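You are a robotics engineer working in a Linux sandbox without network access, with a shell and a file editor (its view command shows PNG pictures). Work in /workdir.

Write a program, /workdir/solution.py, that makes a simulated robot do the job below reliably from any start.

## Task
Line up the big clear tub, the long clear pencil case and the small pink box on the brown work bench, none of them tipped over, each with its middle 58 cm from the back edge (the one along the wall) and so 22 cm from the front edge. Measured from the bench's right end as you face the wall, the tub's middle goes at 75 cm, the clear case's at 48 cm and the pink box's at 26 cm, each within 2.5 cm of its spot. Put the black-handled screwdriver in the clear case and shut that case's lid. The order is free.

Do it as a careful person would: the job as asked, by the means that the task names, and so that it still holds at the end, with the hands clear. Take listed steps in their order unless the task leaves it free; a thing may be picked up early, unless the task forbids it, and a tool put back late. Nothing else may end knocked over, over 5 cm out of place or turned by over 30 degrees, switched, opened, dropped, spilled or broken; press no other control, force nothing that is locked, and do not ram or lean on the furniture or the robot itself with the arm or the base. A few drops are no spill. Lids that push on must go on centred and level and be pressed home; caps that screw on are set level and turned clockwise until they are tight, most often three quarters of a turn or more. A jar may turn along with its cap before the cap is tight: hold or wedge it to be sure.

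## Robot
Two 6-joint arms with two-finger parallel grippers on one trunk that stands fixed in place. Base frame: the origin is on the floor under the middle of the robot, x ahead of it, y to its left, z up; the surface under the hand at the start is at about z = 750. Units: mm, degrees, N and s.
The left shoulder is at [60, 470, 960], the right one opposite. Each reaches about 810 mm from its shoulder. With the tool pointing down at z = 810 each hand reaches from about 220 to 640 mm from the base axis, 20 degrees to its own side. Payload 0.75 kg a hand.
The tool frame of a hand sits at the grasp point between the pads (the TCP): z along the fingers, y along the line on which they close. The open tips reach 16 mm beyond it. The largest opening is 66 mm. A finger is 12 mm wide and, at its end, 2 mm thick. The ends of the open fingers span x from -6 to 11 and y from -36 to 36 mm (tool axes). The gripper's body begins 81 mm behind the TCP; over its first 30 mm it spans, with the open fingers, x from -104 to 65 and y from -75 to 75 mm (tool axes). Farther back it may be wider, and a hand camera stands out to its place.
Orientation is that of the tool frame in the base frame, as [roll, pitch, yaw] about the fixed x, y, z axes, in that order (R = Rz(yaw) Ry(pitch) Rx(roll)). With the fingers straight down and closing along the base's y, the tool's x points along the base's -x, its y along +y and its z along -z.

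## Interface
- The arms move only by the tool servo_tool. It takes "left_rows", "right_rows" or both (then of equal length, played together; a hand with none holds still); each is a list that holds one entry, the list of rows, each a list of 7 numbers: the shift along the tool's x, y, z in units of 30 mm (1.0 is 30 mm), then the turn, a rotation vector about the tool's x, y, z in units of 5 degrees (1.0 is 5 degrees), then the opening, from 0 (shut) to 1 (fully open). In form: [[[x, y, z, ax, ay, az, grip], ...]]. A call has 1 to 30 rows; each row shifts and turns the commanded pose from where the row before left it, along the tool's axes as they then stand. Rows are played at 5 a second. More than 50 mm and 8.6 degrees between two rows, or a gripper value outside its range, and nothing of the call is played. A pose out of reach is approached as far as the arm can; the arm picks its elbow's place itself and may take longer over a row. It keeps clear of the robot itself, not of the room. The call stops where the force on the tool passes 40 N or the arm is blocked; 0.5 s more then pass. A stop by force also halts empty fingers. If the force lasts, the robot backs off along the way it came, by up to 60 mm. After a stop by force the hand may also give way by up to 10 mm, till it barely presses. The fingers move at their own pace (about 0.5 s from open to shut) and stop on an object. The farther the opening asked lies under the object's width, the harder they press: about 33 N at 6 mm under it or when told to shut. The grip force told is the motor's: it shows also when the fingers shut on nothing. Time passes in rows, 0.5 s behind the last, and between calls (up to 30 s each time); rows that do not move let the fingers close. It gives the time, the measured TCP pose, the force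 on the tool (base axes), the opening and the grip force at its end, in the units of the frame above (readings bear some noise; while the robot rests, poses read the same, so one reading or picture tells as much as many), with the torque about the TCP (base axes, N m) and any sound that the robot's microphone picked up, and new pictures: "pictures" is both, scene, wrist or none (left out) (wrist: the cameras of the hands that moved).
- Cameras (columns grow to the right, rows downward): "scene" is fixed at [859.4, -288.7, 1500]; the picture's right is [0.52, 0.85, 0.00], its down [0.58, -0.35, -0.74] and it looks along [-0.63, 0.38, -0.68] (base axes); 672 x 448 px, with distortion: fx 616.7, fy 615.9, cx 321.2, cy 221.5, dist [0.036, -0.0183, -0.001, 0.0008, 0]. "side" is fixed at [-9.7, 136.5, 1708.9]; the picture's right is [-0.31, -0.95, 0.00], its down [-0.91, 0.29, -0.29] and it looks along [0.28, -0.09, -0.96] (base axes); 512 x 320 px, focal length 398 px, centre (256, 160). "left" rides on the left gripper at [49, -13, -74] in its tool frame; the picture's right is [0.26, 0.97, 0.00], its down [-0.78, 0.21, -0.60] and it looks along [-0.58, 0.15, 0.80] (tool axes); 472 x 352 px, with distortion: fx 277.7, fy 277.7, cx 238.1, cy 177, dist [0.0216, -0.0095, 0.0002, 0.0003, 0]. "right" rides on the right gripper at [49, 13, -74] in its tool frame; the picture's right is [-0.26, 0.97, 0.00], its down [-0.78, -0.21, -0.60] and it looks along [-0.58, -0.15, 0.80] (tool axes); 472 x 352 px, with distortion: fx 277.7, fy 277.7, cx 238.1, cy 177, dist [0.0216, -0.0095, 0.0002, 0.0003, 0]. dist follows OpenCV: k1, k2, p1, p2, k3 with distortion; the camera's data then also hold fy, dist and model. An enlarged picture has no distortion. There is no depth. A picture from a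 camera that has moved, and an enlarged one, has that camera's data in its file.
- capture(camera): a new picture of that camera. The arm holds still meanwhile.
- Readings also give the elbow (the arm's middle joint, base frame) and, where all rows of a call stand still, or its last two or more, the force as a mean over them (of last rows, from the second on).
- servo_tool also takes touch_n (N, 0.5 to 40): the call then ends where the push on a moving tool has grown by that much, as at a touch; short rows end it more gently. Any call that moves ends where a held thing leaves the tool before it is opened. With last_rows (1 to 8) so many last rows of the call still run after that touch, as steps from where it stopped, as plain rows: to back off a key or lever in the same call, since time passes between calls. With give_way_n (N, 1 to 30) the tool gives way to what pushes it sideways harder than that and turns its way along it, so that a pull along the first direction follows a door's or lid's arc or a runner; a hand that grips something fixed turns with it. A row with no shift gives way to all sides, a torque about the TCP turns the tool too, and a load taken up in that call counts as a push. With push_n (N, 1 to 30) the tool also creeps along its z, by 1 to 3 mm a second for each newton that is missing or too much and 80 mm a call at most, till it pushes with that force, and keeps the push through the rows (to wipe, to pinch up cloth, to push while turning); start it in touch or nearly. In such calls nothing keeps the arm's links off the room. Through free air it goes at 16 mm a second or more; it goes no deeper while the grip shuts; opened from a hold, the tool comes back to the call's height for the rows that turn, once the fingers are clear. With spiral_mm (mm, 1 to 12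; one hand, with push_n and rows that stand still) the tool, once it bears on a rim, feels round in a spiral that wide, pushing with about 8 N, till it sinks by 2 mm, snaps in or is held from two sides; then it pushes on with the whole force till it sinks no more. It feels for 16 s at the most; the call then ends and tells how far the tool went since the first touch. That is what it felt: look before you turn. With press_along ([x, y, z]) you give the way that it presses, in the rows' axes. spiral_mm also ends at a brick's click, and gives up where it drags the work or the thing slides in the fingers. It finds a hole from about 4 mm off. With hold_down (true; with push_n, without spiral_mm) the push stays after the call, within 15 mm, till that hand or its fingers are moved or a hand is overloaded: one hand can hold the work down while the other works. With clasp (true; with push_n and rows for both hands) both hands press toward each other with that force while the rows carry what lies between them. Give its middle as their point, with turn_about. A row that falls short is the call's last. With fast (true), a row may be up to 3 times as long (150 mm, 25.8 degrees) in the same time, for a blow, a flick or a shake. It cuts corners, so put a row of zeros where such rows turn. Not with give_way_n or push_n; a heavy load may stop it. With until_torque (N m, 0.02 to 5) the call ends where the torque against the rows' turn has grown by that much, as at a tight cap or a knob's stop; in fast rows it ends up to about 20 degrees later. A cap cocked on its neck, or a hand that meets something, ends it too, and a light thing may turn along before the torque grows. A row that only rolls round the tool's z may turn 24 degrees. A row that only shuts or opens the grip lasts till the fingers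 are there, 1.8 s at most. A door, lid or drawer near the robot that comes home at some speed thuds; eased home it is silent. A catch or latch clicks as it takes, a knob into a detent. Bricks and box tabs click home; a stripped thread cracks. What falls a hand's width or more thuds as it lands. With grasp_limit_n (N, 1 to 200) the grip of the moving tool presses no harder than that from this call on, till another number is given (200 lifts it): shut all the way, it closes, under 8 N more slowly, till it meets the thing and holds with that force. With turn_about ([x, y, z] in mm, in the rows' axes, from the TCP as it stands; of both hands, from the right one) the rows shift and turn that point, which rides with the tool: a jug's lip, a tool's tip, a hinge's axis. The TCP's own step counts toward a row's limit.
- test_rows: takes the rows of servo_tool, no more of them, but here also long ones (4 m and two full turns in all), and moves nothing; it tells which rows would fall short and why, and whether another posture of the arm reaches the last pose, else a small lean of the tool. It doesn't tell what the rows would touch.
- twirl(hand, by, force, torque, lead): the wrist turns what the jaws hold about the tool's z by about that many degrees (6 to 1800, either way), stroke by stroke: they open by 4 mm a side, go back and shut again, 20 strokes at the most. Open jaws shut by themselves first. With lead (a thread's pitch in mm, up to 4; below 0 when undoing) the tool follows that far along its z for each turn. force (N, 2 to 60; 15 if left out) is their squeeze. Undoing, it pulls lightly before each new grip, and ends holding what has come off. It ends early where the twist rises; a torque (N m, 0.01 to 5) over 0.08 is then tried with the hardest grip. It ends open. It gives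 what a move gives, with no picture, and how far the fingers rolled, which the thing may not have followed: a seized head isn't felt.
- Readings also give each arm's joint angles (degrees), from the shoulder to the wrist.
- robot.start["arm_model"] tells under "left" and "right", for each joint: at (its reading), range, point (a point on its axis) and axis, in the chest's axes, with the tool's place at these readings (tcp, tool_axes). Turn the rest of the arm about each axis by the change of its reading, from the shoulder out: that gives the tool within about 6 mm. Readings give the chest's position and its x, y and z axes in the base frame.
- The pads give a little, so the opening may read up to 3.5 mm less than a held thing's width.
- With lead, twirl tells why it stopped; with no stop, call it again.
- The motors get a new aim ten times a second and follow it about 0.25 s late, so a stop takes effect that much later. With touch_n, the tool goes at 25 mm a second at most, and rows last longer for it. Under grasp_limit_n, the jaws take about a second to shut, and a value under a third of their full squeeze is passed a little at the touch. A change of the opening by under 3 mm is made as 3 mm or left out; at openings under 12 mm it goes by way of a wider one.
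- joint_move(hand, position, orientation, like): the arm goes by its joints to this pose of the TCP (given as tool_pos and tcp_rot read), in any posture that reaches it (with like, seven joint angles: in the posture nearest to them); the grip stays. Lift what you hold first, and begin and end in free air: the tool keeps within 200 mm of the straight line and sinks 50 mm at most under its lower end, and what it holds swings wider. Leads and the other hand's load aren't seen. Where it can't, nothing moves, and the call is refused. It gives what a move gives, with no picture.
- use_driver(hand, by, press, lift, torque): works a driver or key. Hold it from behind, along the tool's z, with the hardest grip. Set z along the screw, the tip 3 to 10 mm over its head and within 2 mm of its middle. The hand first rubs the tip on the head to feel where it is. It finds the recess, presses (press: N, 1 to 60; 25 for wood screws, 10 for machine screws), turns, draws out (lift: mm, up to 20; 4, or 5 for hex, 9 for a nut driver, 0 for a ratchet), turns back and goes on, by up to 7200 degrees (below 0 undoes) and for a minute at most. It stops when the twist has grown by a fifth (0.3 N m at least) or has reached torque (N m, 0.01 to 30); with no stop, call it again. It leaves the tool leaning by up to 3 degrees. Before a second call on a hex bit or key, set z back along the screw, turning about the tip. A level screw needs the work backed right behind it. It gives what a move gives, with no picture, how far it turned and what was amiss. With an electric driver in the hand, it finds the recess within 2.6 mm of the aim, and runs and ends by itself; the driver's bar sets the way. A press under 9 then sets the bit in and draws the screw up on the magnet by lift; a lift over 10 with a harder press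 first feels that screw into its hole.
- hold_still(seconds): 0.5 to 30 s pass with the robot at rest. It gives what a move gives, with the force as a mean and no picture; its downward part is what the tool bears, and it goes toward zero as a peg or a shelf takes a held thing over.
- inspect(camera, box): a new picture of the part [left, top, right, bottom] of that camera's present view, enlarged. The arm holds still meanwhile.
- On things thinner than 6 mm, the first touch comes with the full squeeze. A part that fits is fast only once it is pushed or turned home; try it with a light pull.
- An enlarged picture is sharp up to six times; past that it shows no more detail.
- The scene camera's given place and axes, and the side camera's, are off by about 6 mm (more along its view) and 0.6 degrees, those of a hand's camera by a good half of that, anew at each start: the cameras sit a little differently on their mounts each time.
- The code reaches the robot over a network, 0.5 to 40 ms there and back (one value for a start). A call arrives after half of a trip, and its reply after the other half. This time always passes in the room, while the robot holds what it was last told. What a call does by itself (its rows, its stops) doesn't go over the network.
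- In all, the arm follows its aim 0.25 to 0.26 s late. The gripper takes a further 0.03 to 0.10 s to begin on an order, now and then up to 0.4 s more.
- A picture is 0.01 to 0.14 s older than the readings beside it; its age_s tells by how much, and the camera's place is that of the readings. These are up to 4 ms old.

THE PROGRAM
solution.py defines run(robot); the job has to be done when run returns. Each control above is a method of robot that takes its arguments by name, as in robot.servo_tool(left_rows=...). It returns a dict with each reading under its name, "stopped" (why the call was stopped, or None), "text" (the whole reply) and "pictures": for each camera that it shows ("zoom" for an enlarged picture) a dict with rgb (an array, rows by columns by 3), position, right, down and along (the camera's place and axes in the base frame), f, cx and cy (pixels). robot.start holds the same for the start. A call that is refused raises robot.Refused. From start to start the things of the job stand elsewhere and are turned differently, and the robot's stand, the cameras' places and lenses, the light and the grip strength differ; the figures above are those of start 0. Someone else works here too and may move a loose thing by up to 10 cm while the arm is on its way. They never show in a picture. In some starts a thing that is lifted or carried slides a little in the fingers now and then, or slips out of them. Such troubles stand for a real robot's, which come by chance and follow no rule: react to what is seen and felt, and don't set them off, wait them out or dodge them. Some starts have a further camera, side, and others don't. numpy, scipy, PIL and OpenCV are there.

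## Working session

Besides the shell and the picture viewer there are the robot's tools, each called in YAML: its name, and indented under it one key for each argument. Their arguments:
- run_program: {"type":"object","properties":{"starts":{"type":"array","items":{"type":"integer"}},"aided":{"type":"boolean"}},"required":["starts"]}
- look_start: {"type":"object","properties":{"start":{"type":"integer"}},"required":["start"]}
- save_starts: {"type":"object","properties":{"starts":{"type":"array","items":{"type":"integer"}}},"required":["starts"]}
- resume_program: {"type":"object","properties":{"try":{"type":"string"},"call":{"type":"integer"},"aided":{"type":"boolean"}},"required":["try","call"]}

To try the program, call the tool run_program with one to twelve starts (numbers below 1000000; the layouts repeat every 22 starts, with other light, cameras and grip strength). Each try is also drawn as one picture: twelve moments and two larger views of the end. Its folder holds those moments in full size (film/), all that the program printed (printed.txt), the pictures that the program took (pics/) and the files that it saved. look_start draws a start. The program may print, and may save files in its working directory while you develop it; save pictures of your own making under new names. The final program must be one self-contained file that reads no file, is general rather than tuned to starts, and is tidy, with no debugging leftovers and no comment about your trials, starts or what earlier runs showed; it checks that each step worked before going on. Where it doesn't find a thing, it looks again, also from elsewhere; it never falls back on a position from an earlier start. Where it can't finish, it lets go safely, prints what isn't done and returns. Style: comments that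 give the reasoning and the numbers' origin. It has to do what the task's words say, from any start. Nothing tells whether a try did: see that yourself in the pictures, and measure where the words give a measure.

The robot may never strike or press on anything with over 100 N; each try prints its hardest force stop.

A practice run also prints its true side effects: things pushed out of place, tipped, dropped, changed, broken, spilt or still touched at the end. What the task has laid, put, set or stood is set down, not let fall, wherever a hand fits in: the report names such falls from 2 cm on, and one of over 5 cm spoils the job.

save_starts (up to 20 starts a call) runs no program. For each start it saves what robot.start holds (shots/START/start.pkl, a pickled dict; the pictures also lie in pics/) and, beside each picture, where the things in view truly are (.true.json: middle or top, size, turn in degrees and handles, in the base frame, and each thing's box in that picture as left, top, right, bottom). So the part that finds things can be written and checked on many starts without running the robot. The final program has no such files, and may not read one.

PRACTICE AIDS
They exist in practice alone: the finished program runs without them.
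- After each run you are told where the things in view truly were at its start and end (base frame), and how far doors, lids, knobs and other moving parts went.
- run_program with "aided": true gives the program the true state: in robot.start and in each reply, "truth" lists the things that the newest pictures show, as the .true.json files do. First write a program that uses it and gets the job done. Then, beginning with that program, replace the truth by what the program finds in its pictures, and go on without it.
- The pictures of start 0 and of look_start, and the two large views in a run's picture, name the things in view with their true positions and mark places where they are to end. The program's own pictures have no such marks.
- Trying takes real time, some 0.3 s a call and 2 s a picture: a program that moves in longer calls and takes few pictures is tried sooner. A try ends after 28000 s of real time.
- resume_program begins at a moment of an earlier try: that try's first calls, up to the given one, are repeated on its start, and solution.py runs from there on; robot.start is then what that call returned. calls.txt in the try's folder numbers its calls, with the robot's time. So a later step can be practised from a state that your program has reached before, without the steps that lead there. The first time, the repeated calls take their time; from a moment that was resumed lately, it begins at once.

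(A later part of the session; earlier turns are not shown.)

```bash
cd /workdir; cat dev/p1_shapes.py dev/p2_see.py; cat dev/hook.py; cat dev/sum.sh dev/tr.sh
```

```text
"""Line up the tub, the pencil case and the pink box, put the screwdriver in the case and shut it.

Seeing: the outline of a 3-D model of each thing is fitted to colour edges in the pictures. One Kalman
filter holds the places of the things and of the bench's corner, and the error of every camera and hand.
Handling: open boxes are pinched by a wall and carried just above the bench. The hinge is stiffer than the
case's hold on the bench, so one hand holds the case while the other pushes the lid over.
Control: look, do the first step that is still missing, look again; a failed step is simply missing still.

Units are mm and degrees. A pose on the bench is (x, y, yaw) in the base frame.
"""
from dataclasses import dataclass
from itertools import product
from typing import Callable

import cv2
import numpy as np
from scipy.linalg import block_diag
from scipy.spatial import cKDTree
from scipy.spatial.transform import Rotation

BENCH_Z = 750.0
# The middles' spots from the task, as (from the front edge, from the right end).
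SPOTS = {"case": (220, 480), "pink box": (220, 260), "tub": (220, 750)}


class StepFailed(Exception):
    """A step did not go as planned; the job looks again and plans anew."""


# ---------------------------------------------------------------- geometry

def turn(rotvec):
    return cv2.Rodrigues(np.radians(np.asarray(rotvec, float)))[0]


def wrap(angle, period=360):
    return (angle + period / 2) % period - period / 2


def place(points, pose):
    """Points of a thing's own frame (z up from the bench) in the base frame."""
    return np.asarray(points, float) @ turn([0, 0, pose[2]]).T + [pose[0], pose[1], BENCH_Z]


def beside(pose, x, y, yaw=0):
    """The pose that lies at (x, y, yaw) in the frame of `pose`."""
    return np.r_[place([x, y, 0], pose)[:2], pose[2] + yaw]


def relative(pose, frame):
    return np.r_[(np.r_[pose[:2] - frame[:2], 0] @ turn([0, 0, frame[2]]))[:2], wrap(pose[2] - frame[2])]


def along(corners, step, closed=True):
    """Evenly spaced points on a polygon, and their tangents."""
    corners = np.asarray(corners, float)
    if closed:
        corners = np.vstack([corners, corners[:1]])
    sides = np.diff(corners, axis=0)
    lengths = np.linalg.norm(sides, axis=1)
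    run = np.r_[0, np.cumsum(lengths)]
    at = np.arange(step / 2, run[-1], step)
    i = np.searchsorted(run, at) - 1
    tangents = sides[i] / lengths[i, None]
    return corners[i] + tangents * (at - run[i])[:, None], tangents


def skin(ring, other, step=5):
    """Points on the surface stretched between two polygons."""
    layers = int(np.linalg.norm(ring - other, axis=1).max() / step) + 2
    return np.vstack([along(ring + k * (other - ring), step)[0] for k in np.linspace(0, 1, layers)])


def rounded_rectangle(half_x, half_y, radius, z):
    angles = np.radians(np.arange(4)[:, None] * 90 + np.linspace(0, 90, 4)).ravel()
    x = np.repeat([1, -1, -1, 1], 4) * (half_x - radius) + radius * np.cos(angles)
    y = np.repeat([1, 1, -1, -1], 4) * (half_y - radius) + radius * np.sin(angles)
    return np.c_[x, y, np.full(16, z)]


def squircle(half, z):
    angles = np.radians(np.arange(0, 360, 7.5))
    x, y = np.cos(angles), np.sin(angles)
    radii = half / (np.abs(x) ** 3.25 + np.abs(y) ** 3.25) ** (1 / 3.25)
    return np.c_[radii * x, radii * y, np.full(len(angles), z)]


# ---------------------------------------------------------------- models (sizes measured on the things)

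# Weights on log(red, green, blue) that make a thing brighter than what surrounds it. Ratios of channels
# ignore shadows and colour cast; wood is poor in blue, while plastic, steel and the floor are not.
PALE, DARK, WOOD = (-0.7, 0, 1), (-1, 0, 0.6), (1, 0, -1)


# How well the pixels on a thing (log colours) suit it, from 0 to 1.
def looks_black(logs):
    return np.mean((np.ptp(logs, axis=1) < 0.4) & (logs.mean(1) < np.log(130)))


def looks_pink(logs):
    """Magenta against green measures 0.03 to 0.11 on the pink box and under 0.02 on the clear case."""
    return np.clip(np.median(logs @ [0.5, -1, 0.5]) / 0.03, 0.3, 1)


def looks_clear(logs):
    return np.clip((0.055 - np.median(logs @ [0.5, -1, 0.5])) / 0.03, 0.3, 1)


@dataclass
class Shape:
    hulls: list                # convex parts, whose joint silhouette shows as a step in the tint
    tint: tuple
    contrast: float            # the step in the tint that counts as half an edge
    spacing: float             # of the outline's sample points
    cloud: np.ndarray = None   # surface points, for clearances
    edges: tuple = ()          # (points, tangents) of further steps, the bright side on their left
    ridges: tuple = ()         # (points, tangents) of thin pale lines
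    core: np.ndarray = None    # points whose colour is judged,
    looks: Callable = None     # and the judge
    period: float = 360        # the turn after which it looks the same
    yaw_step: float = 6        # of the search; moves the outline's far end by about 5 mm a half step


@dataclass
class Box:
    """A shallow box with a hinged lid. Its long side runs along y; the hinge is on the +x side."""
    half_x: float
    half_y: float
    height: float
    looks: Callable

    def shape(self, lid_angle):
        def ring(z):
            return rounded_rectangle(self.half_x, self.half_y, 6.5, z)

        hinge = np.array([self.half_x + 0.5, 0, self.height])
        foot, rim = ring(0.7), ring(self.height)
        lid_rim, lid_top, lid_spine = [(points - hinge) @ turn([0, lid_angle, 0]).T + hinge for points in
                                       (rim, ring(self.height + 7), ring(self.height + 7) * [0, 1, 1])]
        cloud = np.vstack([skin(foot, rim), skin(lid_rim, lid_top), skin(lid_top, lid_spine)])
        if lid_angle == 0:
            return Shape([np.vstack([foot, lid_top])], PALE, 0.08, 5, cloud, core=cloud[::5], looks=self.looks)
        # The rim shows as a light line, except along the hinge.
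        points, tangents = along(rounded_rectangle(self.half_x - 0.8, self.half_y - 0.8, 5.7, self.height), 5)
        free = points[:, 0] < self.half_x - 3
        return Shape([np.vstack([foot, rim]), np.vstack([lid_rim, lid_top])], PALE, 0.08, 5, cloud,
                     ridges=[(points[free], tangents[free])], core=cloud[::5], looks=self.looks)


BOXES = {"case": Box(32.2, 97.3, 18.8, looks_clear), "pink box": Box(36.2, 51.7, 20.8, looks_pink)}
LID_OPEN = 115


def tub_shape():
    top, skirt, wall, foot = squircle(111.3, 103), squircle(111.3, 95.3), squircle(108, 95.3), squircle(90.3, 4)
    return Shape([np.vstack([top, skirt]), np.vstack([wall, foot])], PALE, 0.05, 8, skin(top, foot, 7),
                 period=90, yaw_step=15)


def screwdriver_shape():
    """134 mm long, its tip toward +x."""
    angles = np.radians(np.arange(0, 360, 30))
    rings = [np.c_[np.full(12, x), radius * np.cos(angles), 8 + radius * np.sin(angles)]
             for x, radius in ((-67.5, 6), (-63, 8.5), (-38, 9), (4, 7.6), (10, 3.5))]
    shaft = along([[13, 0, 8], [67, 0, 8]], 3, closed=False)
    cloud = np.vstack([skin(a, b) for a, b in zip(rings, rings[1:])] + [shaft[0]])
    core = np.array(list(product(range(-60, 1, 6), (-3, 0, 3), [8])))
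    return Shape([np.vstack(rings)], DARK, 0.13, 3, cloud, ridges=[shaft], core=core, looks=looks_black, yaw_step=8)


def bench_shape(front=True, end=True):
    """The brown top's front edge and right end, in a frame at their corner."""
    lines = [[[0, 830, 0], [0, 10, 0]]] * int(front) + [[[10, 0, 0], [780, 0, 0]]] * int(end)
    return Shape([], WOOD, 0.15, 8, edges=[along(line, 8, closed=False) for line in lines], yaw_step=3)


# A finger is a wedge. Its cross-sections at the tip and 56 mm behind, in the tool frame, fingers shut:
FINGER_TIP = np.array([[0.5, 0.4, 16], [9.7, 0.4, 16], [9.7, 3, 16], [0.5, 3, 16]])
FINGER_ROOT = np.array([[-19, 5.6, -40], [22, 5.6, -40], [22, 23.5, -40], [-19, 12, -40]])
TIP = np.array([5.0, 0, 16])   # the point between the fingertips


def finger_rings(gap, length):
    rings = np.array([FINGER_TIP, FINGER_TIP + length / 56 * (FINGER_ROOT - FINGER_TIP)]) + [0, gap / 2, 0]
    return rings, rings * [1, -1, 1]


def fingers_shape(gap, length):
    return Shape([np.vstack(rings) for rings in finger_rings(gap, length)], (-1, 0, 0), 0.15, 2)


def hand_cloud(gap):
    """Surface points of the hand in the tool frame: the fingers on their way from `gap` to shut, and the
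    body, a cross of the fingers' rail and the camera brackets whose spans the robot's description gives."""
    fingers = [skin(*rings, 6) for opening in (gap, 0) for rings in finger_rings(opening, 70)]
    body = [[x, y, z] for x, y, z in product(np.linspace(-104, 65, 18), np.linspace(-75, 75, 16), (-81, -96, -111))
            if abs(x) < 28 or abs(y) < 28]
    return np.vstack(fingers + [body])


# ---------------------------------------------------------------- fitting models to pictures

NO_ERROR = np.zeros(6)
RIDGE_CONTRAST = 0.07
GLARE = np.log(190)   # in the blue channel; under a lamp's reflection nothing can be told apart


class View:
    """A picture with its camera. An `error` is how the camera truly lies against its given place: a
    rotation vector about `pivot`, then a shift. A hand's camera has the TCP as its pivot."""

    def __init__(self, camera, picture, eye=None, axes=None, pivot=None):
        self.camera = camera
        self.eye = np.array(picture["position"] if eye is None else eye, float)
        self.axes = picture_axes(picture) if axes is None else axes
        self.pivot = self.eye if pivot is None else pivot
        self.focal = np.array([picture["f"], picture.get("fy", picture["f"])])
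        self.centre = np.array([picture["cx"], picture["cy"]])
        self.radial = picture.get("dist", (0, 0))[:2]
        self.logs = np.log(cv2.GaussianBlur(picture["rgb"].astype(np.float32), (0, 0), 0.7) + 8)
        self.usable = np.zeros(self.logs.shape[:2], bool)
        self.usable[3:-3, 3:-3] = True
        # Nothing that is sought is deep blue, but the tub's loose lid is, and it has the tub's outline.
        self.hide(cv2.blur(self.logs[..., 2] - self.logs[..., 0], (3, 3)) > 0.6, 4)

    def hide(self, mask, margin):
        self.usable &= cv2.dilate(np.uint8(mask), np.ones((2 * margin + 1,) * 2, np.uint8)) == 0

    def channel(self, tint):
        return self.logs @ np.float32(tint)

    def local(self, points, error):
        return ((points - self.pivot - error[3:]) @ turn(error[:3]) + self.pivot - self.eye) @ self.axes.T

    def pixels(self, points, error):
        local = self.local(points, error)
        rays = local[..., :2] / np.maximum(local[..., 2:], 1)
        r2 = np.minimum((rays * rays).sum(-1, keepdims=True), 1.5)   # the lens model ends with the picture
        return rays * (1 + self.radial[0] * r2 + self.radial[1] * r2 * r2) * self.focal + self.centre

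    def scale(self, pose):
        """Pixels per mm at a place on the bench."""
        return self.focal[0] / np.linalg.norm(place([0, 0, 0], pose) - self.eye)

    def shows(self, pixels):
        height, width = self.usable.shape
        column, row = np.clip(np.round(pixels), 0, [width - 1, height - 1]).astype(int).T
        return self.usable[row, column]

    def colour_match(self, shape, state):
        if shape.looks is None:
            return 1
        pixels = self.pixels(place(shape.core, state[:3]), state[3:])
        column, row = np.round(pixels[self.shows(pixels)]).astype(int).T
        return shape.looks(self.logs[row, column]) if len(row) else 0


def picture_axes(picture):
    return Rotation.from_matrix([picture["right"], picture["down"], picture["along"]]).as_matrix()


def outline(view, shape, pose, error):
    """The outline as the camera sees it: model points, tangents, pixels, outward normals, ridge flags."""
    def project(points):
        return view.pixels(place(points, pose), error)

    contours = [hull[cv2.convexHull(np.float32(project(hull)), clockwise=True, returnPoints=False).ravel()]
                for hull in shape.hulls]
    lines = []
    for contour in contours:
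        points, tangents = along(contour, shape.spacing)
        pixels, free = project(points), np.ones(len(points), bool)
        for other in contours:
            if other is not contour:   # drop what the other part covers, or all but touches
                corners = project(other)
                normals = (np.roll(corners, -1, 0) - corners)[:, ::-1] * [-1, 1]
                normals /= np.maximum(np.hypot(*normals.T), 1e-9)[:, None]
                free &= (pixels @ normals.T - (corners * normals).sum(1)).max(1) > 2 * view.scale(pose)
        lines.append((points[free], tangents[free]))
    lines += [*shape.edges, *shape.ridges]
    points, tangents = (np.vstack(column) for column in zip(*lines))
    is_ridge = np.arange(len(points)) >= len(points) - sum(len(p) for p, _ in shape.ridges)
    pixels = project(points)
    normals = (project(points + tangents) - pixels)[:, ::-1] * [-1, 1]
    return points, tangents, pixels, normals / np.maximum(np.hypot(*normals.T), 1e-9)[:, None], is_ridge


def search(view, shape, low, high, yaws, error, keep=4):
    """The poses, with their middle between `low` and `high`, where the outline lies best on edges."""
    scale = view.scale(np.r_[(low + high) / 2, 0])
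    slack = int(np.clip(round(3.3 * scale), 1, 6))   # px, for the grid's steps and the camera's tilt
    channel = cv2.GaussianBlur(view.channel(shape.tint), (0, 0), 0.7)
    gx, gy = cv2.Sobel(channel, -1, 1, 0, scale=-0.25), cv2.Sobel(channel, -1, 0, 1, scale=-0.25)
    size = np.hypot(gx, gy) + 1e-6
    strength = size ** 2 / (size ** 2 + shape.contrast ** 2) * view.usable
    disc = cv2.getStructuringElement(cv2.MORPH_ELLIPSE, (2 * slack + 1,) * 2)
    maps = []
    for angle in np.arange(16) * np.pi / 8:   # one map of edges for each direction of the normal
        edges = np.float32(strength * np.maximum((gx * np.cos(angle) + gy * np.sin(angle)) / size, 0) ** 8)
        maps.append(cv2.GaussianBlur(cv2.dilate(cv2.blur(edges, (3, 3)), disc), (0, 0), slack / 2))
    maps = np.array(maps) - np.mean(maps, 0)   # clutter has edges of all directions and so cancels
    maps[:, ~view.usable] = 0.1                # hidden points count a little
    height, width = view.usable.shape

    # Within a tile an eighth of the camera's distance wide, the outline only shifts with the thing.
    tile = 4 * int(np.clip(view.focal[0] / scale / 32, 6, 30))
    shifts = np.float32(list(product(np.arange(-tile / 2, tile / 2, 4), repeat=2)))
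    found = []
    for x, y in product(*(np.arange(a + tile / 2, b + tile / 2, tile) for a, b in zip(low, high))):
        for yaw in yaws:
            points, _, pixels, normals, is_ridge = outline(view, shape, (x, y, yaw), error)
            if view.shows(pixels).mean() < 0.05:
                break
            use = np.flatnonzero(~is_ridge)[::1 + len(points) // 90]
            points, pixels, normals = place(points[use], (x, y, yaw)), pixels[use], normals[use]
< truncated lines 316-370 >
...T * weights) @ slopes

    hits, kinds = np.zeros(len(shown)), all_kinds
    hits[shown] = strength[best] * np.exp(-(offsets / max(1.5, 1.2 * view.scale(state[:3]))) ** 2 / 2)
    shown[shown] = colours[..., 2].min(1) < GLARE

    def rating(doubt):
        """A geometric mean over the four sides and the ridges: an outline that has slid along a long side
        still matches that side, but must not rate well. A hidden point counts as `doubt` of a point that
        is neither hit nor missed."""
        counts = np.bincount(kinds, np.where(shown, 1, doubt), 5) + 1e-6
        means = np.bincount(kinds, np.where(shown, hits, doubt * 0.4), 5) / counts
        return colour * np.exp(np.average(np.log(means + 0.04), weights=counts ** 0.5))

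    colour = view.colour_match(shape, state)
    return Fit(state, information, information @ state + (slopes.T * weights) @ offsets, rating(0.05), rating(0.7))


def align(view, shape, start, mean, covariance, reaches):
    """Gauss-Newton from `start` onto the edges, under a Gaussian prior. None if it leaves the picture."""
    prior, state = np.linalg.inv(covariance), start
    for reach in reaches:
        fit = measure(view, shape, state, reach)
        if fit is None:
            return None
        state = np.linalg.solve(fit.information + prior, fit.pull + prior @ mean)
    return measure(view, shape, state, 3)


# ---------------------------------------------------------------- what is known

# Standard errors, degrees and mm, from the robot's description.
FIXED_ERROR = np.repeat([0.5, 4.0], 3)
HAND_ERROR = np.repeat([2.5, 3.5], 3)
PLAY = np.repeat([0.5, 1.0], 3)                                     # of a hand, from picture to picture
MODEL_ERROR = np.diag(np.r_[1, 1, 0.5, [0.1] * 3, [0.5] * 3] ** 2)  # keeps one fit from counting as exact
UNKNOWN = np.diag(np.array([150.0, 150, 60]) ** 2)
WORK_AREA = np.array([150.0, -650]), np.array([750.0, 550])         # all that the hands can reach
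SEEN, SURE = 0.47, 0.56   # scores that confirm an expected place, and that establish a new one


class World:
    """A Kalman filter over the poses of the things and the bench, and the errors of the cameras. A thing
    that two cameras see ties them together, so the spots end up in the frame in which the hands work."""

    def __init__(self):
        self.shapes = {name: box.shape(LID_OPEN) for name, box in BOXES.items()}
        self.shapes.update(tub=tub_shape(), screwdriver=screwdriver_shape())
        blocks = {name: UNKNOWN for name in [*self.shapes, "bench"]}
        blocks.update({name: np.diag(FIXED_ERROR ** 2) for name in ("scene", "side")})
        blocks.update({name: np.diag(HAND_ERROR ** 2) for name in ("left", "right")})
        ends = np.cumsum([len(block) for block in blocks.values()])
        self.slots = {name: np.arange(end - len(blocks[name]), end) for name, end in zip(blocks, ends)}
        self.mean, self.covariance = np.zeros(ends[-1]), block_diag(*blocks.values())
        self.found = set()
        self.doubtful = set(self.shapes)   # not seen by a hand since they may have moved

    def __getitem__(self, name):
        return self.mean[self.slots[name]]

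    def spot(self, name):
        return beside(self["bench"], *SPOTS[name])

    def miss(self, name):
        return np.linalg.norm(self[name][:2] - self.spot(name)[:2])

    def cloud(self, name, pose=None):
        return place(self.shapes[name].cloud, self[name] if pose is None else pose)

    def fade(self, name, kept, fresh):
        slot = self.slots[name]
        self.covariance[slot] *= kept
        self.covariance[:, slot] *= kept
        self.covariance[np.ix_(slot, slot)] += fresh

    def moved_to(self, name, pose):
        """The thing has been moved; `pose` only says where to look for it."""
        self.mean[self.slots[name]] = pose
        self.fade(name, 0, UNKNOWN)
        self.doubtful.add(name)

    def hand_moved(self, hand, distance, angle):
        """A hand's error changes with the posture: it is mostly new after 1.5 m or 150 degrees."""
        kept = np.exp(-distance / 1500 - angle / 150)
        self.mean[self.slots[hand]] *= kept
        self.fade(hand, kept, np.diag((1 - kept ** 2) * HAND_ERROR ** 2 + PLAY ** 2))

    def prior(self, name, camera):
        slot = np.r_[self.slots[name], self.slots[camera]]
        return slot, self.mean[slot], self.covariance[np.ix_(slot, slot)] + MODEL_ERROR

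    def surprise(self, name, camera, fit):
        """Chi-square of a fit against what is known."""
        _, mean, covariance = self.prior(name, camera)
        gain = np.linalg.solve(np.eye(9) + fit.information @ covariance, fit.pull - fit.information @ mean)
        misfit = mean + covariance @ gain - fit.state
        return gain @ covariance @ gain + misfit @ fit.information @ misfit

    def absorb(self, name, camera, fit):
        slot, mean, covariance = self.prior(name, camera)
        gain = self.covariance[:, slot] @ np.linalg.inv(np.eye(9) + fit.information @ covariance)
        self.mean = self.mean + gain @ (fit.pull - fit.information @ mean)
        self.covariance = self.covariance - gain @ fit.information @ self.covariance[slot]
        self.covariance = (self.covariance + self.covariance.T) / 2
        self.found.add(name)

    def fits(self, view, name, shape, starts):
        """The model aligned from each of the starting poses, with little trust in them."""
        _, mean, covariance = self.prior(name, view.camera)
        loose = block_diag(np.diag([15.0 ** 2, 15 ** 2, 10 ** 2]), covariance[3:, 3:])
        for pose in starts:
            state = np.r_[pose[:2], mean[2] + wrap(pose[2] - mean[2], shape.period), mean[3:]]
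            first = np.clip(8 * view.scale(pose), 4, 14)
            fit = align(view, shape, state, state, loose, np.geomspace(first, 3, 8).round().astype(int))
            if fit:
                yield fit

    def starts_near(self, view, name, shape):
        pose = self[name]
        turns = shape.yaw_step * np.arange(-2, 3)
        return [pose] + search(view, shape, pose[:2] - 36, pose[:2] + 36, pose[2] + turns, self[view.camera], 2)

    def sight(self, view, name):
        """Look for a thing in a picture and take in what is seen. True if it is there."""
        shape, pose = self.shapes[name], self[name]
        area, turns, starts = WORK_AREA, np.arange(0, shape.period, shape.yaw_step), []
        if name in self.found:   # somebody may have pushed it by 10 cm, turning it as well
            area, starts = (pose[:2] - 130, pose[:2] + 130), self.starts_near(view, name, shape)
            if name in BOXES and name not in self.doubtful:
                turns = np.arange(-48, 49, shape.yaw_step)
        starts += search(view, shape, *area, pose[2] + turns, self[view.camera])
        candidates = []
        for fit in self.fits(view, name, shape, starts):
            expected = (name in self.found and np.abs(fit.state[:3] - pose).max() < 30
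                        and self.surprise(name, view.camera, fit) < 30)
            on_bench = relative(fit.state[:3], self["bench"])[0] > 5   # the gap before it looks like a handle
            if on_bench and (expected and fit.score > SEEN or fit.evidence > SURE):
                candidates.append((fit.evidence * (1.15 if expected else 1), expected, fit))
        if not candidates:
            return False
        _, expected, fit = max(candidates, key=lambda candidate: candidate[0])
        if not expected:
            self.moved_to(name, fit.state[:3])
        self.absorb(name, view.camera, fit)
        if view.camera in ("left", "right"):
            self.doubtful.discard(name)
        return True

    def sight_bench(self, view):
        """The same for the bench's edges. Seen from outside, an edge is hidden by the robot's own plate
        or hard to tell from the slab's lower edge, so only cameras on its inner side count."""
        if "bench" in self.found:
            _, mean, covariance = self.prior("bench", view.camera)
            front, end = relative(np.r_[view.eye[:2], 0], mean[:3])[:2] > 0
            if not (front or end):
                return False
            fit = align(view, bench_shape(front, end), mean, mean, covariance, (16, 12, 8, 6, 4, 3, 3))
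        else:
            shape = bench_shape()
            starts = search(view, shape, view.eye[:2] - 260, view.eye[:2], (-6, -3, 0, 3, 6), self[view.camera])
            fit = max(self.fits(view, "bench", shape, starts), key=lambda fit: fit.evidence, default=None)
        if fit is None or fit.score < SEEN:
            return False
        if "bench" not in self.found:
            self.moved_to("bench", fit.state[:3])
        elif self.surprise("bench", view.camera, fit) > 30:
            return False
        self.absorb("bench", view.camera, fit)
        return True

# development wrapper: logs; the truth is only printed, never handed to the program
import sys,time,pickle,traceback,numpy as np
sys.path.insert(0,'/workdir/dev')
import sol
NM={'case':'clear pencil case','pink box':'pink box','tub':'storage tub','screwdriver':'screwdriver'}
SPY=[]
class Proxy:
    def __init__(s,r,hide=()):
        s.tr=open('trace.txt','w'); s.r=r; s.Refused=r.Refused; s.T={}; s.fresh=set(); s.n=0; s.t=0; s.start=dict(r.start); s.upd(r.start)
        s.start['pictures']={k:v for k,v in r.start['pictures'].items() if k not in hide}
    def upd(s,r):
        if r.get('truth'): s.fresh={t['name'] for t in r['truth']}
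        for t in r.get('truth',[]): s.T[t['name']+('_top' if 'top' in t else '')]=t
        s.t=r.get('t',s.t)
        x=r.get('text','')
        for l in x.split('\n'):
            if 'heard' in l or ('short' in l and 'left_tool_pos' in r): print(f'      [{s.n}]',l[:150])
        return r
    def __getattr__(s,k):
        def f(**kw):
            s.n+=1; r=s.upd(getattr(s.r,k)(**kw))
            if k=='servo_tool':
                h='left' if 'left_rows' in kw else 'right'; rows=np.array(kw[h+'_rows'][0]); fr=sys._getframe(1); st=[]
                while fr and len(st)<6:
                    if fr.f_code.co_filename.endswith('sol.py') and fr.f_code.co_name not in('play','move','run','next_step','<lambda>','<genexpr>'): st.append(fr.f_code.co_name)
                    fr=fr.f_back
                spy=''
                if SPY and set(st)&set(SPY) and not set(st)&{'take','approach','travel','rise'}:
                    s.upd(s.r.capture(camera='scene')); spy=f" case{I(s.pose('case')-s.pose('bench')-[220,480,0])} lid {s.T['clear pencil case lid']['now']:.0f} "
                print(s.n,h[0],f'{len(rows)}r',I(np.linalg.norm(rows[:,:3].sum(0))*30),'pos',*I(r[h+'_tool_pos']),'rot',*I(r[h+'_tcp_rot']),'F',*I(r[h+'_contact_force']),'gap',r[h+'_finger_gap'],'STOP' if r['stopped'] else spy,'<'.join(st[:3]),file=s.tr,flush=True)
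            return r
        return f
    def pose(s,n):
        if n=='bench':
            if 'work bench_top' not in s.T: return None
            b=s.T['work bench_top']['top']; return np.array([b[0]-400,b[1]-660,0])
        if NM[n] not in s.T: return None
        t=s.T[NM[n]]; return np.array([*t['centre'][:2],t['yaw']+(90 if n in sol.BOXES else 0)])
def I(a): return np.round(a).astype(int).tolist()
def install(P,LOG):
    W=sol.World; last={}
    bf=W.fits
    def fits(s,view,name,shape,starts):
        F=list(bf(s,view,name,shape,starts)); last['f']=max(F,key=lambda f:f.evidence,default=None); return F
    W.fits=fits
    ab=W.absorb
    def absorb(s,name,cam,fit): last['f']=fit; ab(s,name,cam,fit)
    W.absorb=absorb
    vi=sol.View.__init__
    def init(s,camera,picture,*a,**k): vi(s,camera,picture,*a,**k); s.picture=picture
    sol.View.__init__=init
    def note(s,view,name,ok,t0,pr):
        f=last.pop('f',None); t=P.pose(name); d=None if t is None else s[name]-t
        if d is not None: d[2]=sol.wrap(d[2],90 if name=='tub' else 360)
        print(f"    {P.n} {view.camera[:5]} {name[:6]} {'ok' if ok else 'NO'}",f and f'{f.score:.2f} e{f.evidence:.2f}','' if d is None else f'd{I(d)}','' if t is None or name=='bench' or NM[name] in P.fresh else 'stale',f'{time.time()-t0:.0f}s' if time.time()-t0>4 else '')
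        LOG.append(dict(n=P.n,shape=s.shapes.get(name),name=name,ok=ok,camera=view.camera,picture=view.picture,eye=view.eye,axes=view.axes,pivot=view.pivot,usable=np.packbits(view.usable),truth=t,fresh=name=='bench' or NM[name] in P.fresh,
                        lid=P.T.get('clear pencil case lid',{}).get('now'),state=f and f.state,score=f and f.score,prior=pr))
    si=W.sight
    def sight(s,view,name,*a,**k):
        t0=time.time(); pr=(s.prior(name,view.camera)[1:],name in s.found); ok=si(s,view,name,*a,**k); note(s,view,name,ok,t0,pr); return ok
    W.sight=sight
    sb=W.sight_bench
    def sight_bench(s,view):
        t0=time.time(); pr=(s.prior('bench',view.camera)[1:],'bench' in s.found); ok=sb(s,view); note(s,view,'bench',ok,t0,pr); return ok
    W.sight_bench=sight_bench
    def trace(cls,k,fmt):
        g=getattr(cls,k)
        def f(s,*a,**kw):
            t0=time.time(); r=g(s,*a,**kw); print(f'{P.n} t={P.t:.0f} {k}',fmt(s,a,r),f'{time.time()-t0:.0f}s' if k=='plan' else ''); sys.stdout.flush(); return r
        setattr(cls,k,f)
    G=lambda g:f'{g.arm.name} tips{I(g.tips)} h{g.heading} t{g.tilt} o{g.opening}'
    trace(sol.Job,'plan',lambda s,a,r:(a[0],r and (G(r[0]),r[1].frame,I(r[1].offset))))
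    trace(sol.Job,'take',lambda s,a,r:(a[0],G(a[1]),'gap',float(a[1].arm.reading('finger_gap')),'off',I(a[1].arm.here().position-a[1].stance(s.world[a[0]]).position),'Fz',I(a[1].arm.reading('contact_force')[2])))
    trace(sol.Job,'read_lid',lambda s,a,r:(s.lid,P.T.get('clear pencil case lid',{}).get('now')))
    trace(sol.Job,'shut_lid',lambda s,a,r:r); trace(sol.Job,'drag_case',lambda s,a,r:r)
    trace(sol.Arm,'calibrate',lambda s,a,r:s.mount_error.round(1))
def main(robot,hide=(),body=None,troubles=None,spy=()):
    SPY[:]=spy
    if troubles: sol.MOST_TROUBLES=troubles
    out=sys.stdout; sys.stdout=open('out.txt','w'); P=Proxy(robot,hide); LOG=[]; install(P,LOG); t0=time.time()
    try: (body or sol.run)(P)
    except Exception: traceback.print_exc(file=sys.stdout); print('CRASH',file=out)
    try:
        b=P.pose('bench'); print('END',{n[:4]:I(P.pose(n)[:2]-b[:2]-sol.SPOTS[n]) for n in sol.SPOTS},'sd',I(sol.relative(P.pose('screwdriver'),P.pose('case'))),'lid',P.T['clear pencil case lid']['now'],P.T['pink box lid']['now'])
    except Exception: pass
    print('real',round(time.time()-t0),'calls',P.n); sys.stdout.flush()
    pickle.dump(LOG,open('log.pkl','wb')); sys.stdout=out
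# summary of a batch: sh dev/sum.sh 016
for d in /workdir/runs/$1_*; do echo "== $(basename $d)"; grep -v -E '^    [0-9]+ .* ok |calibrate|^[0-9]+ t=[0-9]+ take|shut_lid True' $d/out.txt | sed 's/ (the readings.*//; s/ t=[0-9]*//; s/[(),'"'"']//g' | cut -c1-130; done
# tr.sh run from to
awk -v a=$2 -v b=$3 '$1>=a && $1<=b' /workdir/runs/$1/trace.txt | sed 's/<carry.*//; s/ gap//; s/pos //; s/<shut_lid/<SL/' | cut -c1-100
```

```bash
cd /workdir; cat runs/017_start0/out.txt | cut -c1-150; grep -E 'lid [0-9-]' runs/017_start0/trace.txt | cut -c1-150
```

```text
5 t=5 calibrate [ 0.1  0.1 -0.1  1.1 -0.  -2.4] 
10 t=9 calibrate [-0.   0.1 -0.   3.   1.5 -3.6] 
    13 right bench ok 0.81 e0.62 d[-17, 6, -2]  
    16 right bench ok 0.81 e0.59 d[-29, 9, -3]  
    18 scene bench ok 0.76 e0.62 d[-24, 6, -1]  
    18 scene case ok 0.85 e0.85 d[-14, -5, -1]  
    18 scene pink b ok 0.82 e0.82 d[-14, -1, 0]  5s
    18 scene tub ok 0.89 e0.89 d[-10, -1, 0]  
    18 scene screwd ok 0.83 e0.83 d[-10, 0, 0]  
    19 side bench ok 0.84 e0.70 d[-17, 1, 0]  
    19 side case ok 0.95 e0.95 d[-14, -1, 0]  
    19 side pink b ok 0.93 e0.93 d[-14, -1, 0]  
    19 side tub ok 0.96 e0.96 d[-9, -2, 0]  
    19 side screwd ok 0.78 e0.78 d[-11, 1, 0]  
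    21 left bench ok 0.70 e0.52 d[-17, 4, 0]  
    24 left bench ok 0.67 e0.49 d[-18, 4, 0]  
    27 left case ok 0.78 e0.74 d[-10, -2, 0]  
    30 right pink b ok 0.89 e0.89 d[-6, -2, 0]  
    33 left tub ok 0.86 e0.72 d[-4, -4, 0]  
    35 left screwd ok 0.83 e0.81 d[-6, -2, 0]  
36 t=50 plan ('case', ('left tips[0, 96, 6] h0 t0 o36', 'bench', [220, 480, 0])) 1s
    39 left case ok 0.83 e0.77 d[-7, -3, 0]  
    42 left case ok 0.88 e0.62 d[-7, -3, 0]  
    44 left case ok 0.78 e0.62 d[-6, -3, 0]  
Trouble: the case is not where it was
    48 left case ok 0.86 e0.80 d[-9, -7, -1]  
49 t=64 plan ('case', ('left tips[0, 96, 6] h0 t0 o36', 'bench', [220, 480, 0])) 3s
    52 left case ok 0.86 e0.80 d[-8, -7, -1]  
    55 left case ok 0.88 e0.62 d[-8, -5, -1]  
    58 left case ok 0.90 e0.64 d[-8, -5, -1]  
63 t=81 take ('case', 'left tips[0, 96, 5] h0 t0 o36', 'gap', 1.8, 'off', [-1, 1, -1], 'Fz', 6) 
    83 right case ok 0.91 e0.82 d[-4, -8, 0]  
85 t=107 plan ('screwdriver', ('left tips[-20, 0, 0] h0 t0 o44', 'case', [1, 0, -90])) 8s
    88 left screwd ok 0.85 e0.85 d[-5, -2, 0]  
    91 left screwd ok 0.86 e0.79 d[-5, -2, 0]  
    93 left screwd ok 0.82 e0.76 d[-5, -2, 0]  
107 t=130 take ('screwdriver', 'left tips[-20, 0, 6] h0 t0 o44', 'gap', 17.5, 'off', [-5, 6, 1], 'Fz', -2) 
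    120 left case ok 0.84 e0.57 d[-4, -6, -1]  
    137 right case ok 0.90 e0.81 d[-3, -6, -1]  
    139 right screwd ok 0.77 e0.77 d[-3, -5, -1]  
    143 left case ok 0.88 e0.82 d[-4, -6, -1]  
    146 left case ok 0.83 e0.59 d[-4, -5, -1]  
    149 left case ok 0.82 e0.60 d[-4, -5, -1]  
157 t=188 take ('case', 'left tips[-11, 96, 9] h0 t24 o36', 'gap', 1.8, 'off', [0, 0, -1], 'Fz', 4) 
    160 right case ok 0.67 e0.65 d[-3, -6, 0]  4s
      [191] heard: thud
194 t=231 shut_lid True 
196 t=232 read_lid (0, -0.0) 
    196 right case ok 0.97 e0.93 d[2, -1, 2]  
197 t=232 plan ('pink box', ('right tips[0, 51, 6] h0 t0 o36', 'bench', [220, 260, 0])) 3s
    200 right pink b ok 0.91 e0.91 d[-5, -2, 0]  
    203 right pink b ok 0.81 e0.76 d[-5, -2, 0]  
    206 right pink b ok 0.89 e0.80 d[-5, -2, 0]  
211 t=251 take ('pink box', 'right tips[0, 51, 7] h0 t0 o36', 'gap', 1.8, 'off', [0, 0, -1], 'Fz', 7) 
    229 right pink b ok 0.92 e0.92 d[-8, 0, 0]  
231 t=273 plan ('tub', ('left tips[-106, 0, 76] h270 t0 o44', 'bench', [220, 750, 0])) 5s
    233 left tub ok 0.95 e0.77 d[-2, -4, 0]  
    236 left tub ok 0.88 e0.63 d[-2, -4, 0]  
    238 left tub ok 0.84 e0.62 d[-2, -4, 0]  
243 t=286 take ('tub', 'left tips[-106, 0, 76] h270 t0 o44', 'gap', 2.6, 'off', [0, 2, -1], 'Fz', 4) 
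    257 left tub ok 0.88 e0.72 d[-5, -7, -2]  
    259 scene bench ok 0.75 e0.62 d[-12, 1, 0]  
    259 scene case ok 0.79 e0.79 d[-1, -2, 0]  
    259 scene pink b ok 0.73 e0.72 d[-7, -2, -1]  
    259 scene tub ok 0.73 e0.73 d[-3, -3, -1]  
    260 side bench ok 0.85 e0.71 d[-11, 1, 0]  
    260 side case ok 1.00 e1.00 d[-2, -3, 0]  
    260 side pink b ok 0.90 e0.90 d[-6, -2, 0]  
    260 side tub ok 0.98 e0.98 d[-2, -4, 0]  
Done.
END {'case': [-12, 0], 'pink': [-7, 8], 'tub': [-12, 6]} sd [0, -5, -90] lid -0.0 113.7
real 521 calls 260
161 r 5r 162 pos 486 -96 874 rot 180 17 -167 F -14 -14 -1 gap 0.0  case[-7, 5, 1] lid 115  shut_lid
162 r 1r 4 pos 489 -94 874 rot -180 16 -168 F -14 -15 0 gap 0.0  case[-7, 5, 1] lid 115  shut_lid
163 r 3r 20 pos 491 -92 859 rot -180 17 -168 F 3 3 5 gap 0.0  case[-7, 5, 1] lid 115  glide<shut_lid
164 r 3r 20 pos 487 -93 840 rot -179 17 -167 F 3 1 5 gap 0.0  case[-7, 5, 1] lid 115  glide<shut_lid
165 r 3r 20 pos 487 -92 820 rot -180 17 -167 F 3 3 6 gap 0.0  case[-7, 6, 1] lid 115  glide<shut_lid
166 r 2r 14 pos 479 -97 815 rot -179 16 -168 F 15 11 2 gap 0.0  case[-10, 5, -1] lid 112  glide<shut_lid
167 r 3r 16 pos 461 -91 813 rot -179 15 -167 F 12 10 -7 gap 0.0  case[-9, 5, 0] lid 88  glide<shut_lid
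168 r 3r 17 pos 460 -93 831 rot -179 16 -167 F 14 15 -3 gap 0.0  case[-8, 5, 0] lid 87  glide<shut_lid
169 r 2r 14 pos 446 -93 834 rot -179 16 -167 F 14 15 -3 gap 0.0  case[-8, 5, 0] lid 85  glide<shut_lid
170 r 1r 3 pos 443 -93 833 rot -180 17 -168 F 13 14 -4 gap 0.0  case[-8, 5, 0] lid 82  glide<shut_lid
171 r 2r 14 pos 428 -92 832 rot -180 17 -167 F 11 12 -6 gap 0.0  case[-8, 5, 0] lid 69  glide<shut_lid
172 r 1r 3 pos 425 -94 832 rot -179 17 -168 F 8 7 -5 gap 0.0  case[-8, 5, 0] lid 66  glide<shut_lid
173 r 2r 14 pos 414 -94 828 rot -180 17 -167 F 12 13 -5 gap 0.0  case[-8, 5, 0] lid 54  glide<shut_lid
174 r 1r 5 pos 411 -94 826 rot -180 17 -167 F 12 14 -4 gap 0.0  case[-8, 5, 0] lid 50  glide<shut_lid
175 l 1r 0 pos 375 78 774 rot 180 24 178 F 4 -6 0 gap 21.8  case[-7, 5, 0] lid 50  grip<release<shut_lid
176 l 2r 10 pos 372 81 772 rot 179 24 178 F 3 -6 -4 gap 21.8  case[-7, 5, 0] lid 50  glide<shut_lid
177 l 2r 11 pos 372 84 772 rot 178 23 177 F 0 3 -9 gap 21.8  case[-8, 7, 0] lid 49  glide<shut_lid
178 l 2r 12 pos 374 79 781 rot 179 24 178 F -1 2 -8 gap 21.8  case[-8, 7, 0] lid 50  glide<shut_lid
179 l 2r 10 pos 376 75 794 rot -179 25 178 F 6 -10 -8 gap 21.8  case[-7, 7, -1] lid 50  glide<shut_lid
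180 l 1r 7 pos 373 77 801 rot -180 24 178 F 8 -12 -8 gap 21.8  case[-7, 7, -1] lid 50  glide<shut_lid
181 l 3r 20 pos 365 93 812 rot -180 24 178 F 8 -15 -6 gap 21.8  case[-7, 7, -1] lid 50  glide<shut_lid
182 l 3r 18 pos 360 105 822 rot -179 24 178 F 7 -14 -7 gap 21.8  case[-7, 7, -1] lid 50  glide<shut_lid
185 r 2r 9 pos 407 -91 827 rot 180 17 -167 F 8 9 0 gap 0.0  case[-7, 7, -1] lid 48  glide<shut_lid
186 r 2r 10 pos 405 -93 824 rot 180 17 -167 F 5 6 3 gap 0.0  case[-7, 7, -1] lid 43  glide<shut_lid
187 r 2r 10 pos 404 -93 822 rot -180 17 -168 F 3 3 6 gap 0.0  case[-7, 7, -1] lid 39  glide<shut_lid
188 r 2r 10 pos 400 -95 812 rot -180 17 -168 F 2 3 5 gap 0.0  case[-7, 7, -1] lid 22  glide<shut_lid
189 r 1r 3 pos 399 -95 809 rot -180 17 -167 F 3 3 5 gap 0.0  case[-7, 7, -1] lid 4  glide<shut_lid
190 r 2r 9 pos 396 -93 800 rot -180 17 -167 F 3 3 5 gap 0.0  case[-7, 7, -1] lid 4  glide<shut_lid
191 r 2r 9 pos 395 -93 794 rot -180 17 -167 F 3 4 9 gap 0.0  case[-7, 7, -1] lid -0  glide<shut_lid
192 r 2r 9 pos 396 -93 794 rot -180 18 -167 F 5 6 17 gap 0.0  case[-6, 8, -1] lid -0  glide<shut_lid
193 r 3r 60 pos 388 -101 819 rot -178 15 -167 F -1 -1 -9 gap 0.0  case[-12, 0, -1] lid -0  lift_off<shut_lid
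```

```bash
cd /workdir; sed -n '/^321/,$p' runs/017_start8/out.txt | cut -c1-110 | head -90; grep -E 'lid [0-9-]' runs/017_start8/trace.txt | cut -c1-130 | sed 's/rot.*F/F/'
```

```text
321 t=366 plan ('tub', ('left tips[0, 106, 76] h0 t0 o44', 'bench', [220, 750, -360])) 1s
    323 left tub ok 0.89 e0.71 d[-2, 3, 1]  
    326 left tub ok 0.85 e0.60 d[-2, 1, 0]  
    329 left tub ok 0.85 e0.60 d[-3, 0, 0]  
334 t=378 take ('tub', 'left tips[0, 106, 75] h0 t0 o44', 'gap', 2.6, 'off', [-1, -1, 0], 'Fz', 4) 
    348 left tub ok 0.82 e0.68 d[-7, -1, -1]  
    350 scene bench ok 0.73 e0.73 d[1, -8, 0]  
    350 scene case ok 0.93 e0.93 d[5, 3, 1]  
    350 scene pink b ok 0.77 e0.77 d[2, -2, -1]  
    350 scene tub ok 0.82 e0.82 d[-2, -2, 1]  
    351 side bench ok 0.57 e0.52 d[2, -9, 0]  
    351 side case ok 0.89 e0.89 d[4, 2, 1]  
    351 side pink b ok 0.81 e0.81 d[2, 0, -1]  
    351 side tub ok 0.91 e0.91 d[0, -2, 0]  
354 t=397 read_lid (0, -0.0) 
    354 right case ok 1.00 e0.92 d[3, 2, 1]  
357 t=401 read_lid (0, -0.0) 
    357 right case ok 0.90 e0.68 d[3, 2, 1]  
360 t=404 read_lid (0, -0.0) 
    360 right case ok 0.90 e0.67 d[3, 2, 1]  
369 t=415 drag_case True 
371 t=416 read_lid (0, -0.0) 
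    371 right case ok 1.00 e0.92 d[-2, 1, 0]  
374 t=421 read_lid (0, -0.0) 
    374 right case ok 1.00 e0.94 d[-1, 1, 0]  
377 t=424 read_lid (0, -0.0) 
    377 right case ok 0.91 e0.69 d[0, 1, 0]  
380 t=428 read_lid (0, -0.0) 
    380 right case ok 0.90 e0.67 d[0, 1, 0]  
389 t=438 drag_case True 
391 t=439 read_lid (0, -0.0) 
    391 right case ok 1.00 e0.91 d[-6, 0, 0]  
394 t=444 read_lid (0, -0.0) 
    394 right case ok 1.00 e0.92 d[-4, 0, -1]  
397 t=448 read_lid (0, -0.0) 
    397 right case ok 0.91 e0.69 d[-3, 1, 0]  
400 t=451 read_lid (0, -0.0) 
    400 right case ok 0.90 e0.67 d[-2, 1, -1]  
409 t=462 drag_case True 
411 t=463 read_lid (0, -0.0) 
    411 right case ok 1.00 e0.92 d[-7, -2, -2]  
414 t=468 read_lid (0, -0.0) 
    414 right case ok 1.00 e0.93 d[-5, -1, -2]  
417 t=472 read_lid (0, -0.0) 
    417 right case ok 0.91 e0.70 d[-5, -1, -2]  
420 t=475 read_lid (0, -0.0) 
    420 right case ok 0.97 e0.71 d[-4, -1, -2]  
429 t=486 drag_case True 
431 t=487 read_lid (0, -0.0) 
    431 right case ok 1.00 e0.93 d[-10, -3, -2]  
    433 scene bench ok 0.73 e0.73 d[3, -9, 0]  
    433 scene case ok 0.93 e0.93 d[-3, -2, -1]  
    433 scene pink b ok 0.78 e0.78 d[2, 0, -1]  
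    433 scene tub ok 0.89 e0.89 d[-1, -2, 1]  
    434 side bench ok 0.57 e0.52 d[2, -9, 0]  
    434 side case ok 0.93 e0.93 d[0, 0, 0]  
    434 side pink b ok 0.81 e0.81 d[1, 0, -1]  
    434 side tub ok 0.91 e0.91 d[0, -2, 0]  
Done.
END {'case': [6, -8], 'pink': [0, -11], 'tub': [-1, -6]} sd [4, 6, -90] lid -0.0 115.0
real 828 calls 434
219 r 5r 165 pos 579 -104 872 F -18 -14 -1 gap 0.0  case[-4, -12, -1] lid 115  shut_lid
220 r 1r 8 pos 586 -99 875 F -20 -16 0 gap 0.0  case[-4, -12, -1] lid 115  shut_lid
221 r 3r 20 pos 589 -98 856 F 3 2 5 gap 0.0  case[-4, -12, -1] lid 115  glide<shut_lid
222 r 3r 20 pos 586 -100 838 F 3 1 5 gap 0.0  case[-4, -12, -1] lid 115  glide<shut_lid
223 r 3r 17 pos 585 -100 820 F 3 3 5 gap 0.0  case[-4, -12, -1] lid 115  glide<shut_lid
224 r 2r 14 pos 577 -105 817 F 22 15 2 gap 0.0  case[-9, -13, -4] lid 115  glide<shut_lid
225 r 2r 16 pos 566 -104 822 F 6 0 0 gap 0.0  case[-9, -13, -4] lid 105  glide<shut_lid
226 r 2r 12 pos 548 -97 813 F 19 16 -6 gap 0.0  case[-5, -13, -2] lid 73  glide<shut_lid
227 r 2r 14 pos 543 -100 827 F 18 16 -6 gap 0.0  case[-5, -13, -1] lid 73  glide<shut_lid
228 r 1r 8 pos 540 -100 835 F 17 16 -6 gap 0.0  case[-5, -13, -1] lid 73  glide<shut_lid
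229 r 2r 14 pos 527 -101 833 F 12 10 -7 gap 0.0  case[-5, -13, -1] lid 70  glide<shut_lid
230 r 1r 4 pos 524 -101 831 F 16 15 -6 gap 0.0  case[-5, -13, -1] lid 66  glide<shut_lid
231 r 2r 14 pos 509 -100 827 F 16 15 -6 gap 0.0  case[-4, -13, -1] lid 53  glide<shut_lid
232 r 1r 3 pos 508 -100 826 F 16 15 -6 gap 0.0  case[-4, -13, -1] lid 51  glide<shut_lid
233 l 1r 0 pos 486 70 771 F -1 0 4 gap 21.8  case[-4, -13, -1] lid 50  grip<release<shut_lid
234 l 2r 10 pos 484 72 770 F 11 -12 -3 gap 21.9  case[-5, -12, -1] lid 50  glide<shut_lid
235 l 2r 10 pos 482 74 770 F 1 -1 -6 gap 21.9  case[-7, -11, -1] lid 49  glide<shut_lid
236 l 2r 11 pos 484 72 776 F -2 1 -8 gap 21.8  case[-8, -11, 0] lid 50  glide<shut_lid
237 l 2r 10 pos 486 69 790 F 15 -17 -6 gap 21.8  case[-7, -10, -1] lid 52  glide<shut_lid
238 l 2r 8 pos 485 72 797 F 10 -10 -8 gap 21.8  case[-7, -10, -1] lid 52  glide<shut_lid
239 l 3r 20 pos 474 84 809 F 13 -17 -6 gap 21.8  case[-7, -10, -1] lid 52  glide<shut_lid
240 l 3r 20 pos 468 100 816 F 12 -15 -5 gap 21.8  case[-7, -10, -1] lid 52  glide<shut_lid
243 r 2r 9 pos 502 -99 824 F 12 12 -3 gap 0.0  case[-7, -10, -1] lid 45  glide<shut_lid
244 r 2r 9 pos 499 -98 821 F 9 10 -2 gap 0.0  case[-7, -10, -1] lid 40  glide<shut_lid
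245 r 2r 10 pos 497 -99 818 F 8 6 1 gap 0.0  case[-7, -10, -1] lid 34  glide<shut_lid
246 r 2r 9 pos 494 -99 814 F 4 4 3 gap 0.0  case[-7, -10, -1] lid 23  glide<shut_lid
247 r 1r 4 pos 492 -98 813 F -4 -4 3 gap 0.0  case[-7, -10, -1] lid 4  glide<shut_lid
248 r 2r 9 pos 492 -99 806 F -1 -1 5 gap 0.0  case[-7, -10, -1] lid 4  glide<shut_lid
249 r 2r 9 pos 492 -99 799 F 4 3 7 gap 0.0  case[-6, -10, -1] lid 3  glide<shut_lid
250 r 2r 9 pos 491 -98 797 F 4 1 11 gap 0.0  case[-6, -9, -1] lid -0  glide<shut_lid
251 r 3r 60 pos 479 -106 822 F 3 2 -9 gap 0.0  case[-12, -13, -3] lid -0  lift_off<shut_lid
361 r 1r 0 pos 483 -33 827 F -8 -11 1 gap 0.0  case[-12, -13, -3] lid -0  grip<drag_case<to_spot
362 r 2r 9 pos 484 -30 824 F 2 2 5 gap 0.0  case[-12, -13, -3] lid -0  glide<drag_case<to_spot
363 r 2r 9 pos 482 -33 811 F -10 -10 3 gap 0.0  case[-12, -13, -3] lid -0  glide<drag_case<to_spot
364 r 2r 9 pos 483 -32 803 F -7 -8 5 gap 0.0  case[-12, -13, -3] lid -0  glide<drag_case<to_spot
365 r 2r 9 pos 484 -31 797 F -10 -11 6 gap 0.0  case[-12, -12, -2] lid -0  glide<drag_case<to_spot
366 r 2r 9 pos 486 -29 796 F -13 -13 12 gap 0.0  case[-9, -10, -2] lid -0  glide<drag_case<to_spot
367 r 2r 11 pos 495 -24 797 F -16 -15 10 gap 0.0  case[0, -5, -2] lid -0  drag_case<to_spot
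368 r 3r 60 pos 489 -34 814 F 1 1 -8 gap 0.0  case[-7, -15, -3] lid -0  lift_off<drag_case<to_spot
381 r 1r 0 pos 490 -34 829 F 1 2 5 gap 0.0  case[-7, -15, -3] lid -0  grip<drag_case<to_spot
382 r 2r 9 pos 489 -34 821 F -2 -3 5 gap 0.0  case[-7, -15, -3] lid -0  glide<drag_case<to_spot
383 r 2r 9 pos 490 -32 814 F 2 4 6 gap 0.0  case[-7, -15, -3] lid -0  glide<drag_case<to_spot
384 r 2r 9 pos 488 -33 802 F -3 -3 4 gap 0.0  case[-7, -15, -3] lid -0  glide<drag_case<to_spot
385 r 2r 9 pos 490 -32 796 F 6 10 12 gap 0.0  case[-5, -14, -2] lid -0  glide<drag_case<to_spot
386 r 2r 9 pos 491 -32 796 F 1 1 14 gap 0.0  case[-4, -13, -2] lid -0  glide<drag_case<to_spot
387 r 2r 10 pos 496 -26 796 F -15 -16 13 gap 0.0  case[1, -7, -3] lid -0  drag_case<to_spot
388 r 3r 60 pos 491 -35 810 F 0 1 -8 gap 0.0  case[-5, -17, -3] lid -0  lift_off<drag_case<to_spot
401 r 1r 0 pos 492 -37 826 F 1 1 1 gap 0.0  case[-5, -17, -3] lid -0  grip<drag_case<to_spot
402 r 2r 9 pos 489 -36 820 F 0 1 3 gap 0.0  case[-5, -17, -3] lid -0  glide<drag_case<to_spot
403 r 2r 10 pos 490 -38 811 F -14 -14 4 gap 0.0  case[-5, -17, -3] lid -0  glide<drag_case<to_spot
404 r 2r 9 pos 493 -37 800 F -13 -15 4 gap 0.0  case[-5, -17, -3] lid -0  glide<drag_case<to_spot
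405 r 2r 9 pos 494 -34 797 F -5 -6 7 gap 0.0  case[-5, -16, -3] lid -0  glide<drag_case<to_spot
406 r 2r 10 pos 495 -33 797 F -12 -14 11 gap 0.0  case[-4, -15, -3] lid -0  glide<drag_case<to_spot
407 r 2r 12 pos 502 -24 796 F -15 -16 10 gap 0.0  case[3, -7, -2] lid -0  drag_case<to_spot
408 r 3r 60 pos 493 -33 815 F 1 0 -9 gap 0.0  case[-4, -13, -2] lid -0  lift_off<drag_case<to_spot
421 r 1r 0 pos 488 -33 820 F 2 1 2 gap 0.0  case[-4, -13, -2] lid -0  grip<drag_case<to_spot
422 r 2r 9 pos 488 -30 818 F 4 5 4 gap 0.0  case[-4, -13, -2] lid -0  glide<drag_case<to_spot
423 r 2r 9 pos 487 -30 809 F -8 -7 4 gap 0.0  case[-4, -13, -2] lid -0  glide<drag_case<to_spot
424 r 2r 9 pos 490 -32 802 F 1 3 5 gap 0.0  case[-4, -13, -2] lid -0  glide<drag_case<to_spot
425 r 2r 9 pos 492 -32 796 F -15 -16 6 gap 0.0  case[-2, -12, -2] lid -0  glide<drag_case<to_spot
426 r 2r 9 pos 494 -29 796 F 0 1 13 gap 0.0  case[1, -9, -2] lid -0  glide<drag_case<to_spot
427 r 2r 11 pos 502 -23 796 F -16 -15 13 gap 0.0  case[9, -2, -2] lid -0  drag_case<to_spot
428 r 3r 60 pos 496 -33 812 F 1 1 -8 gap 0.0  case[6, -8, -2] lid -0  lift_off<drag_case<to_spot
```

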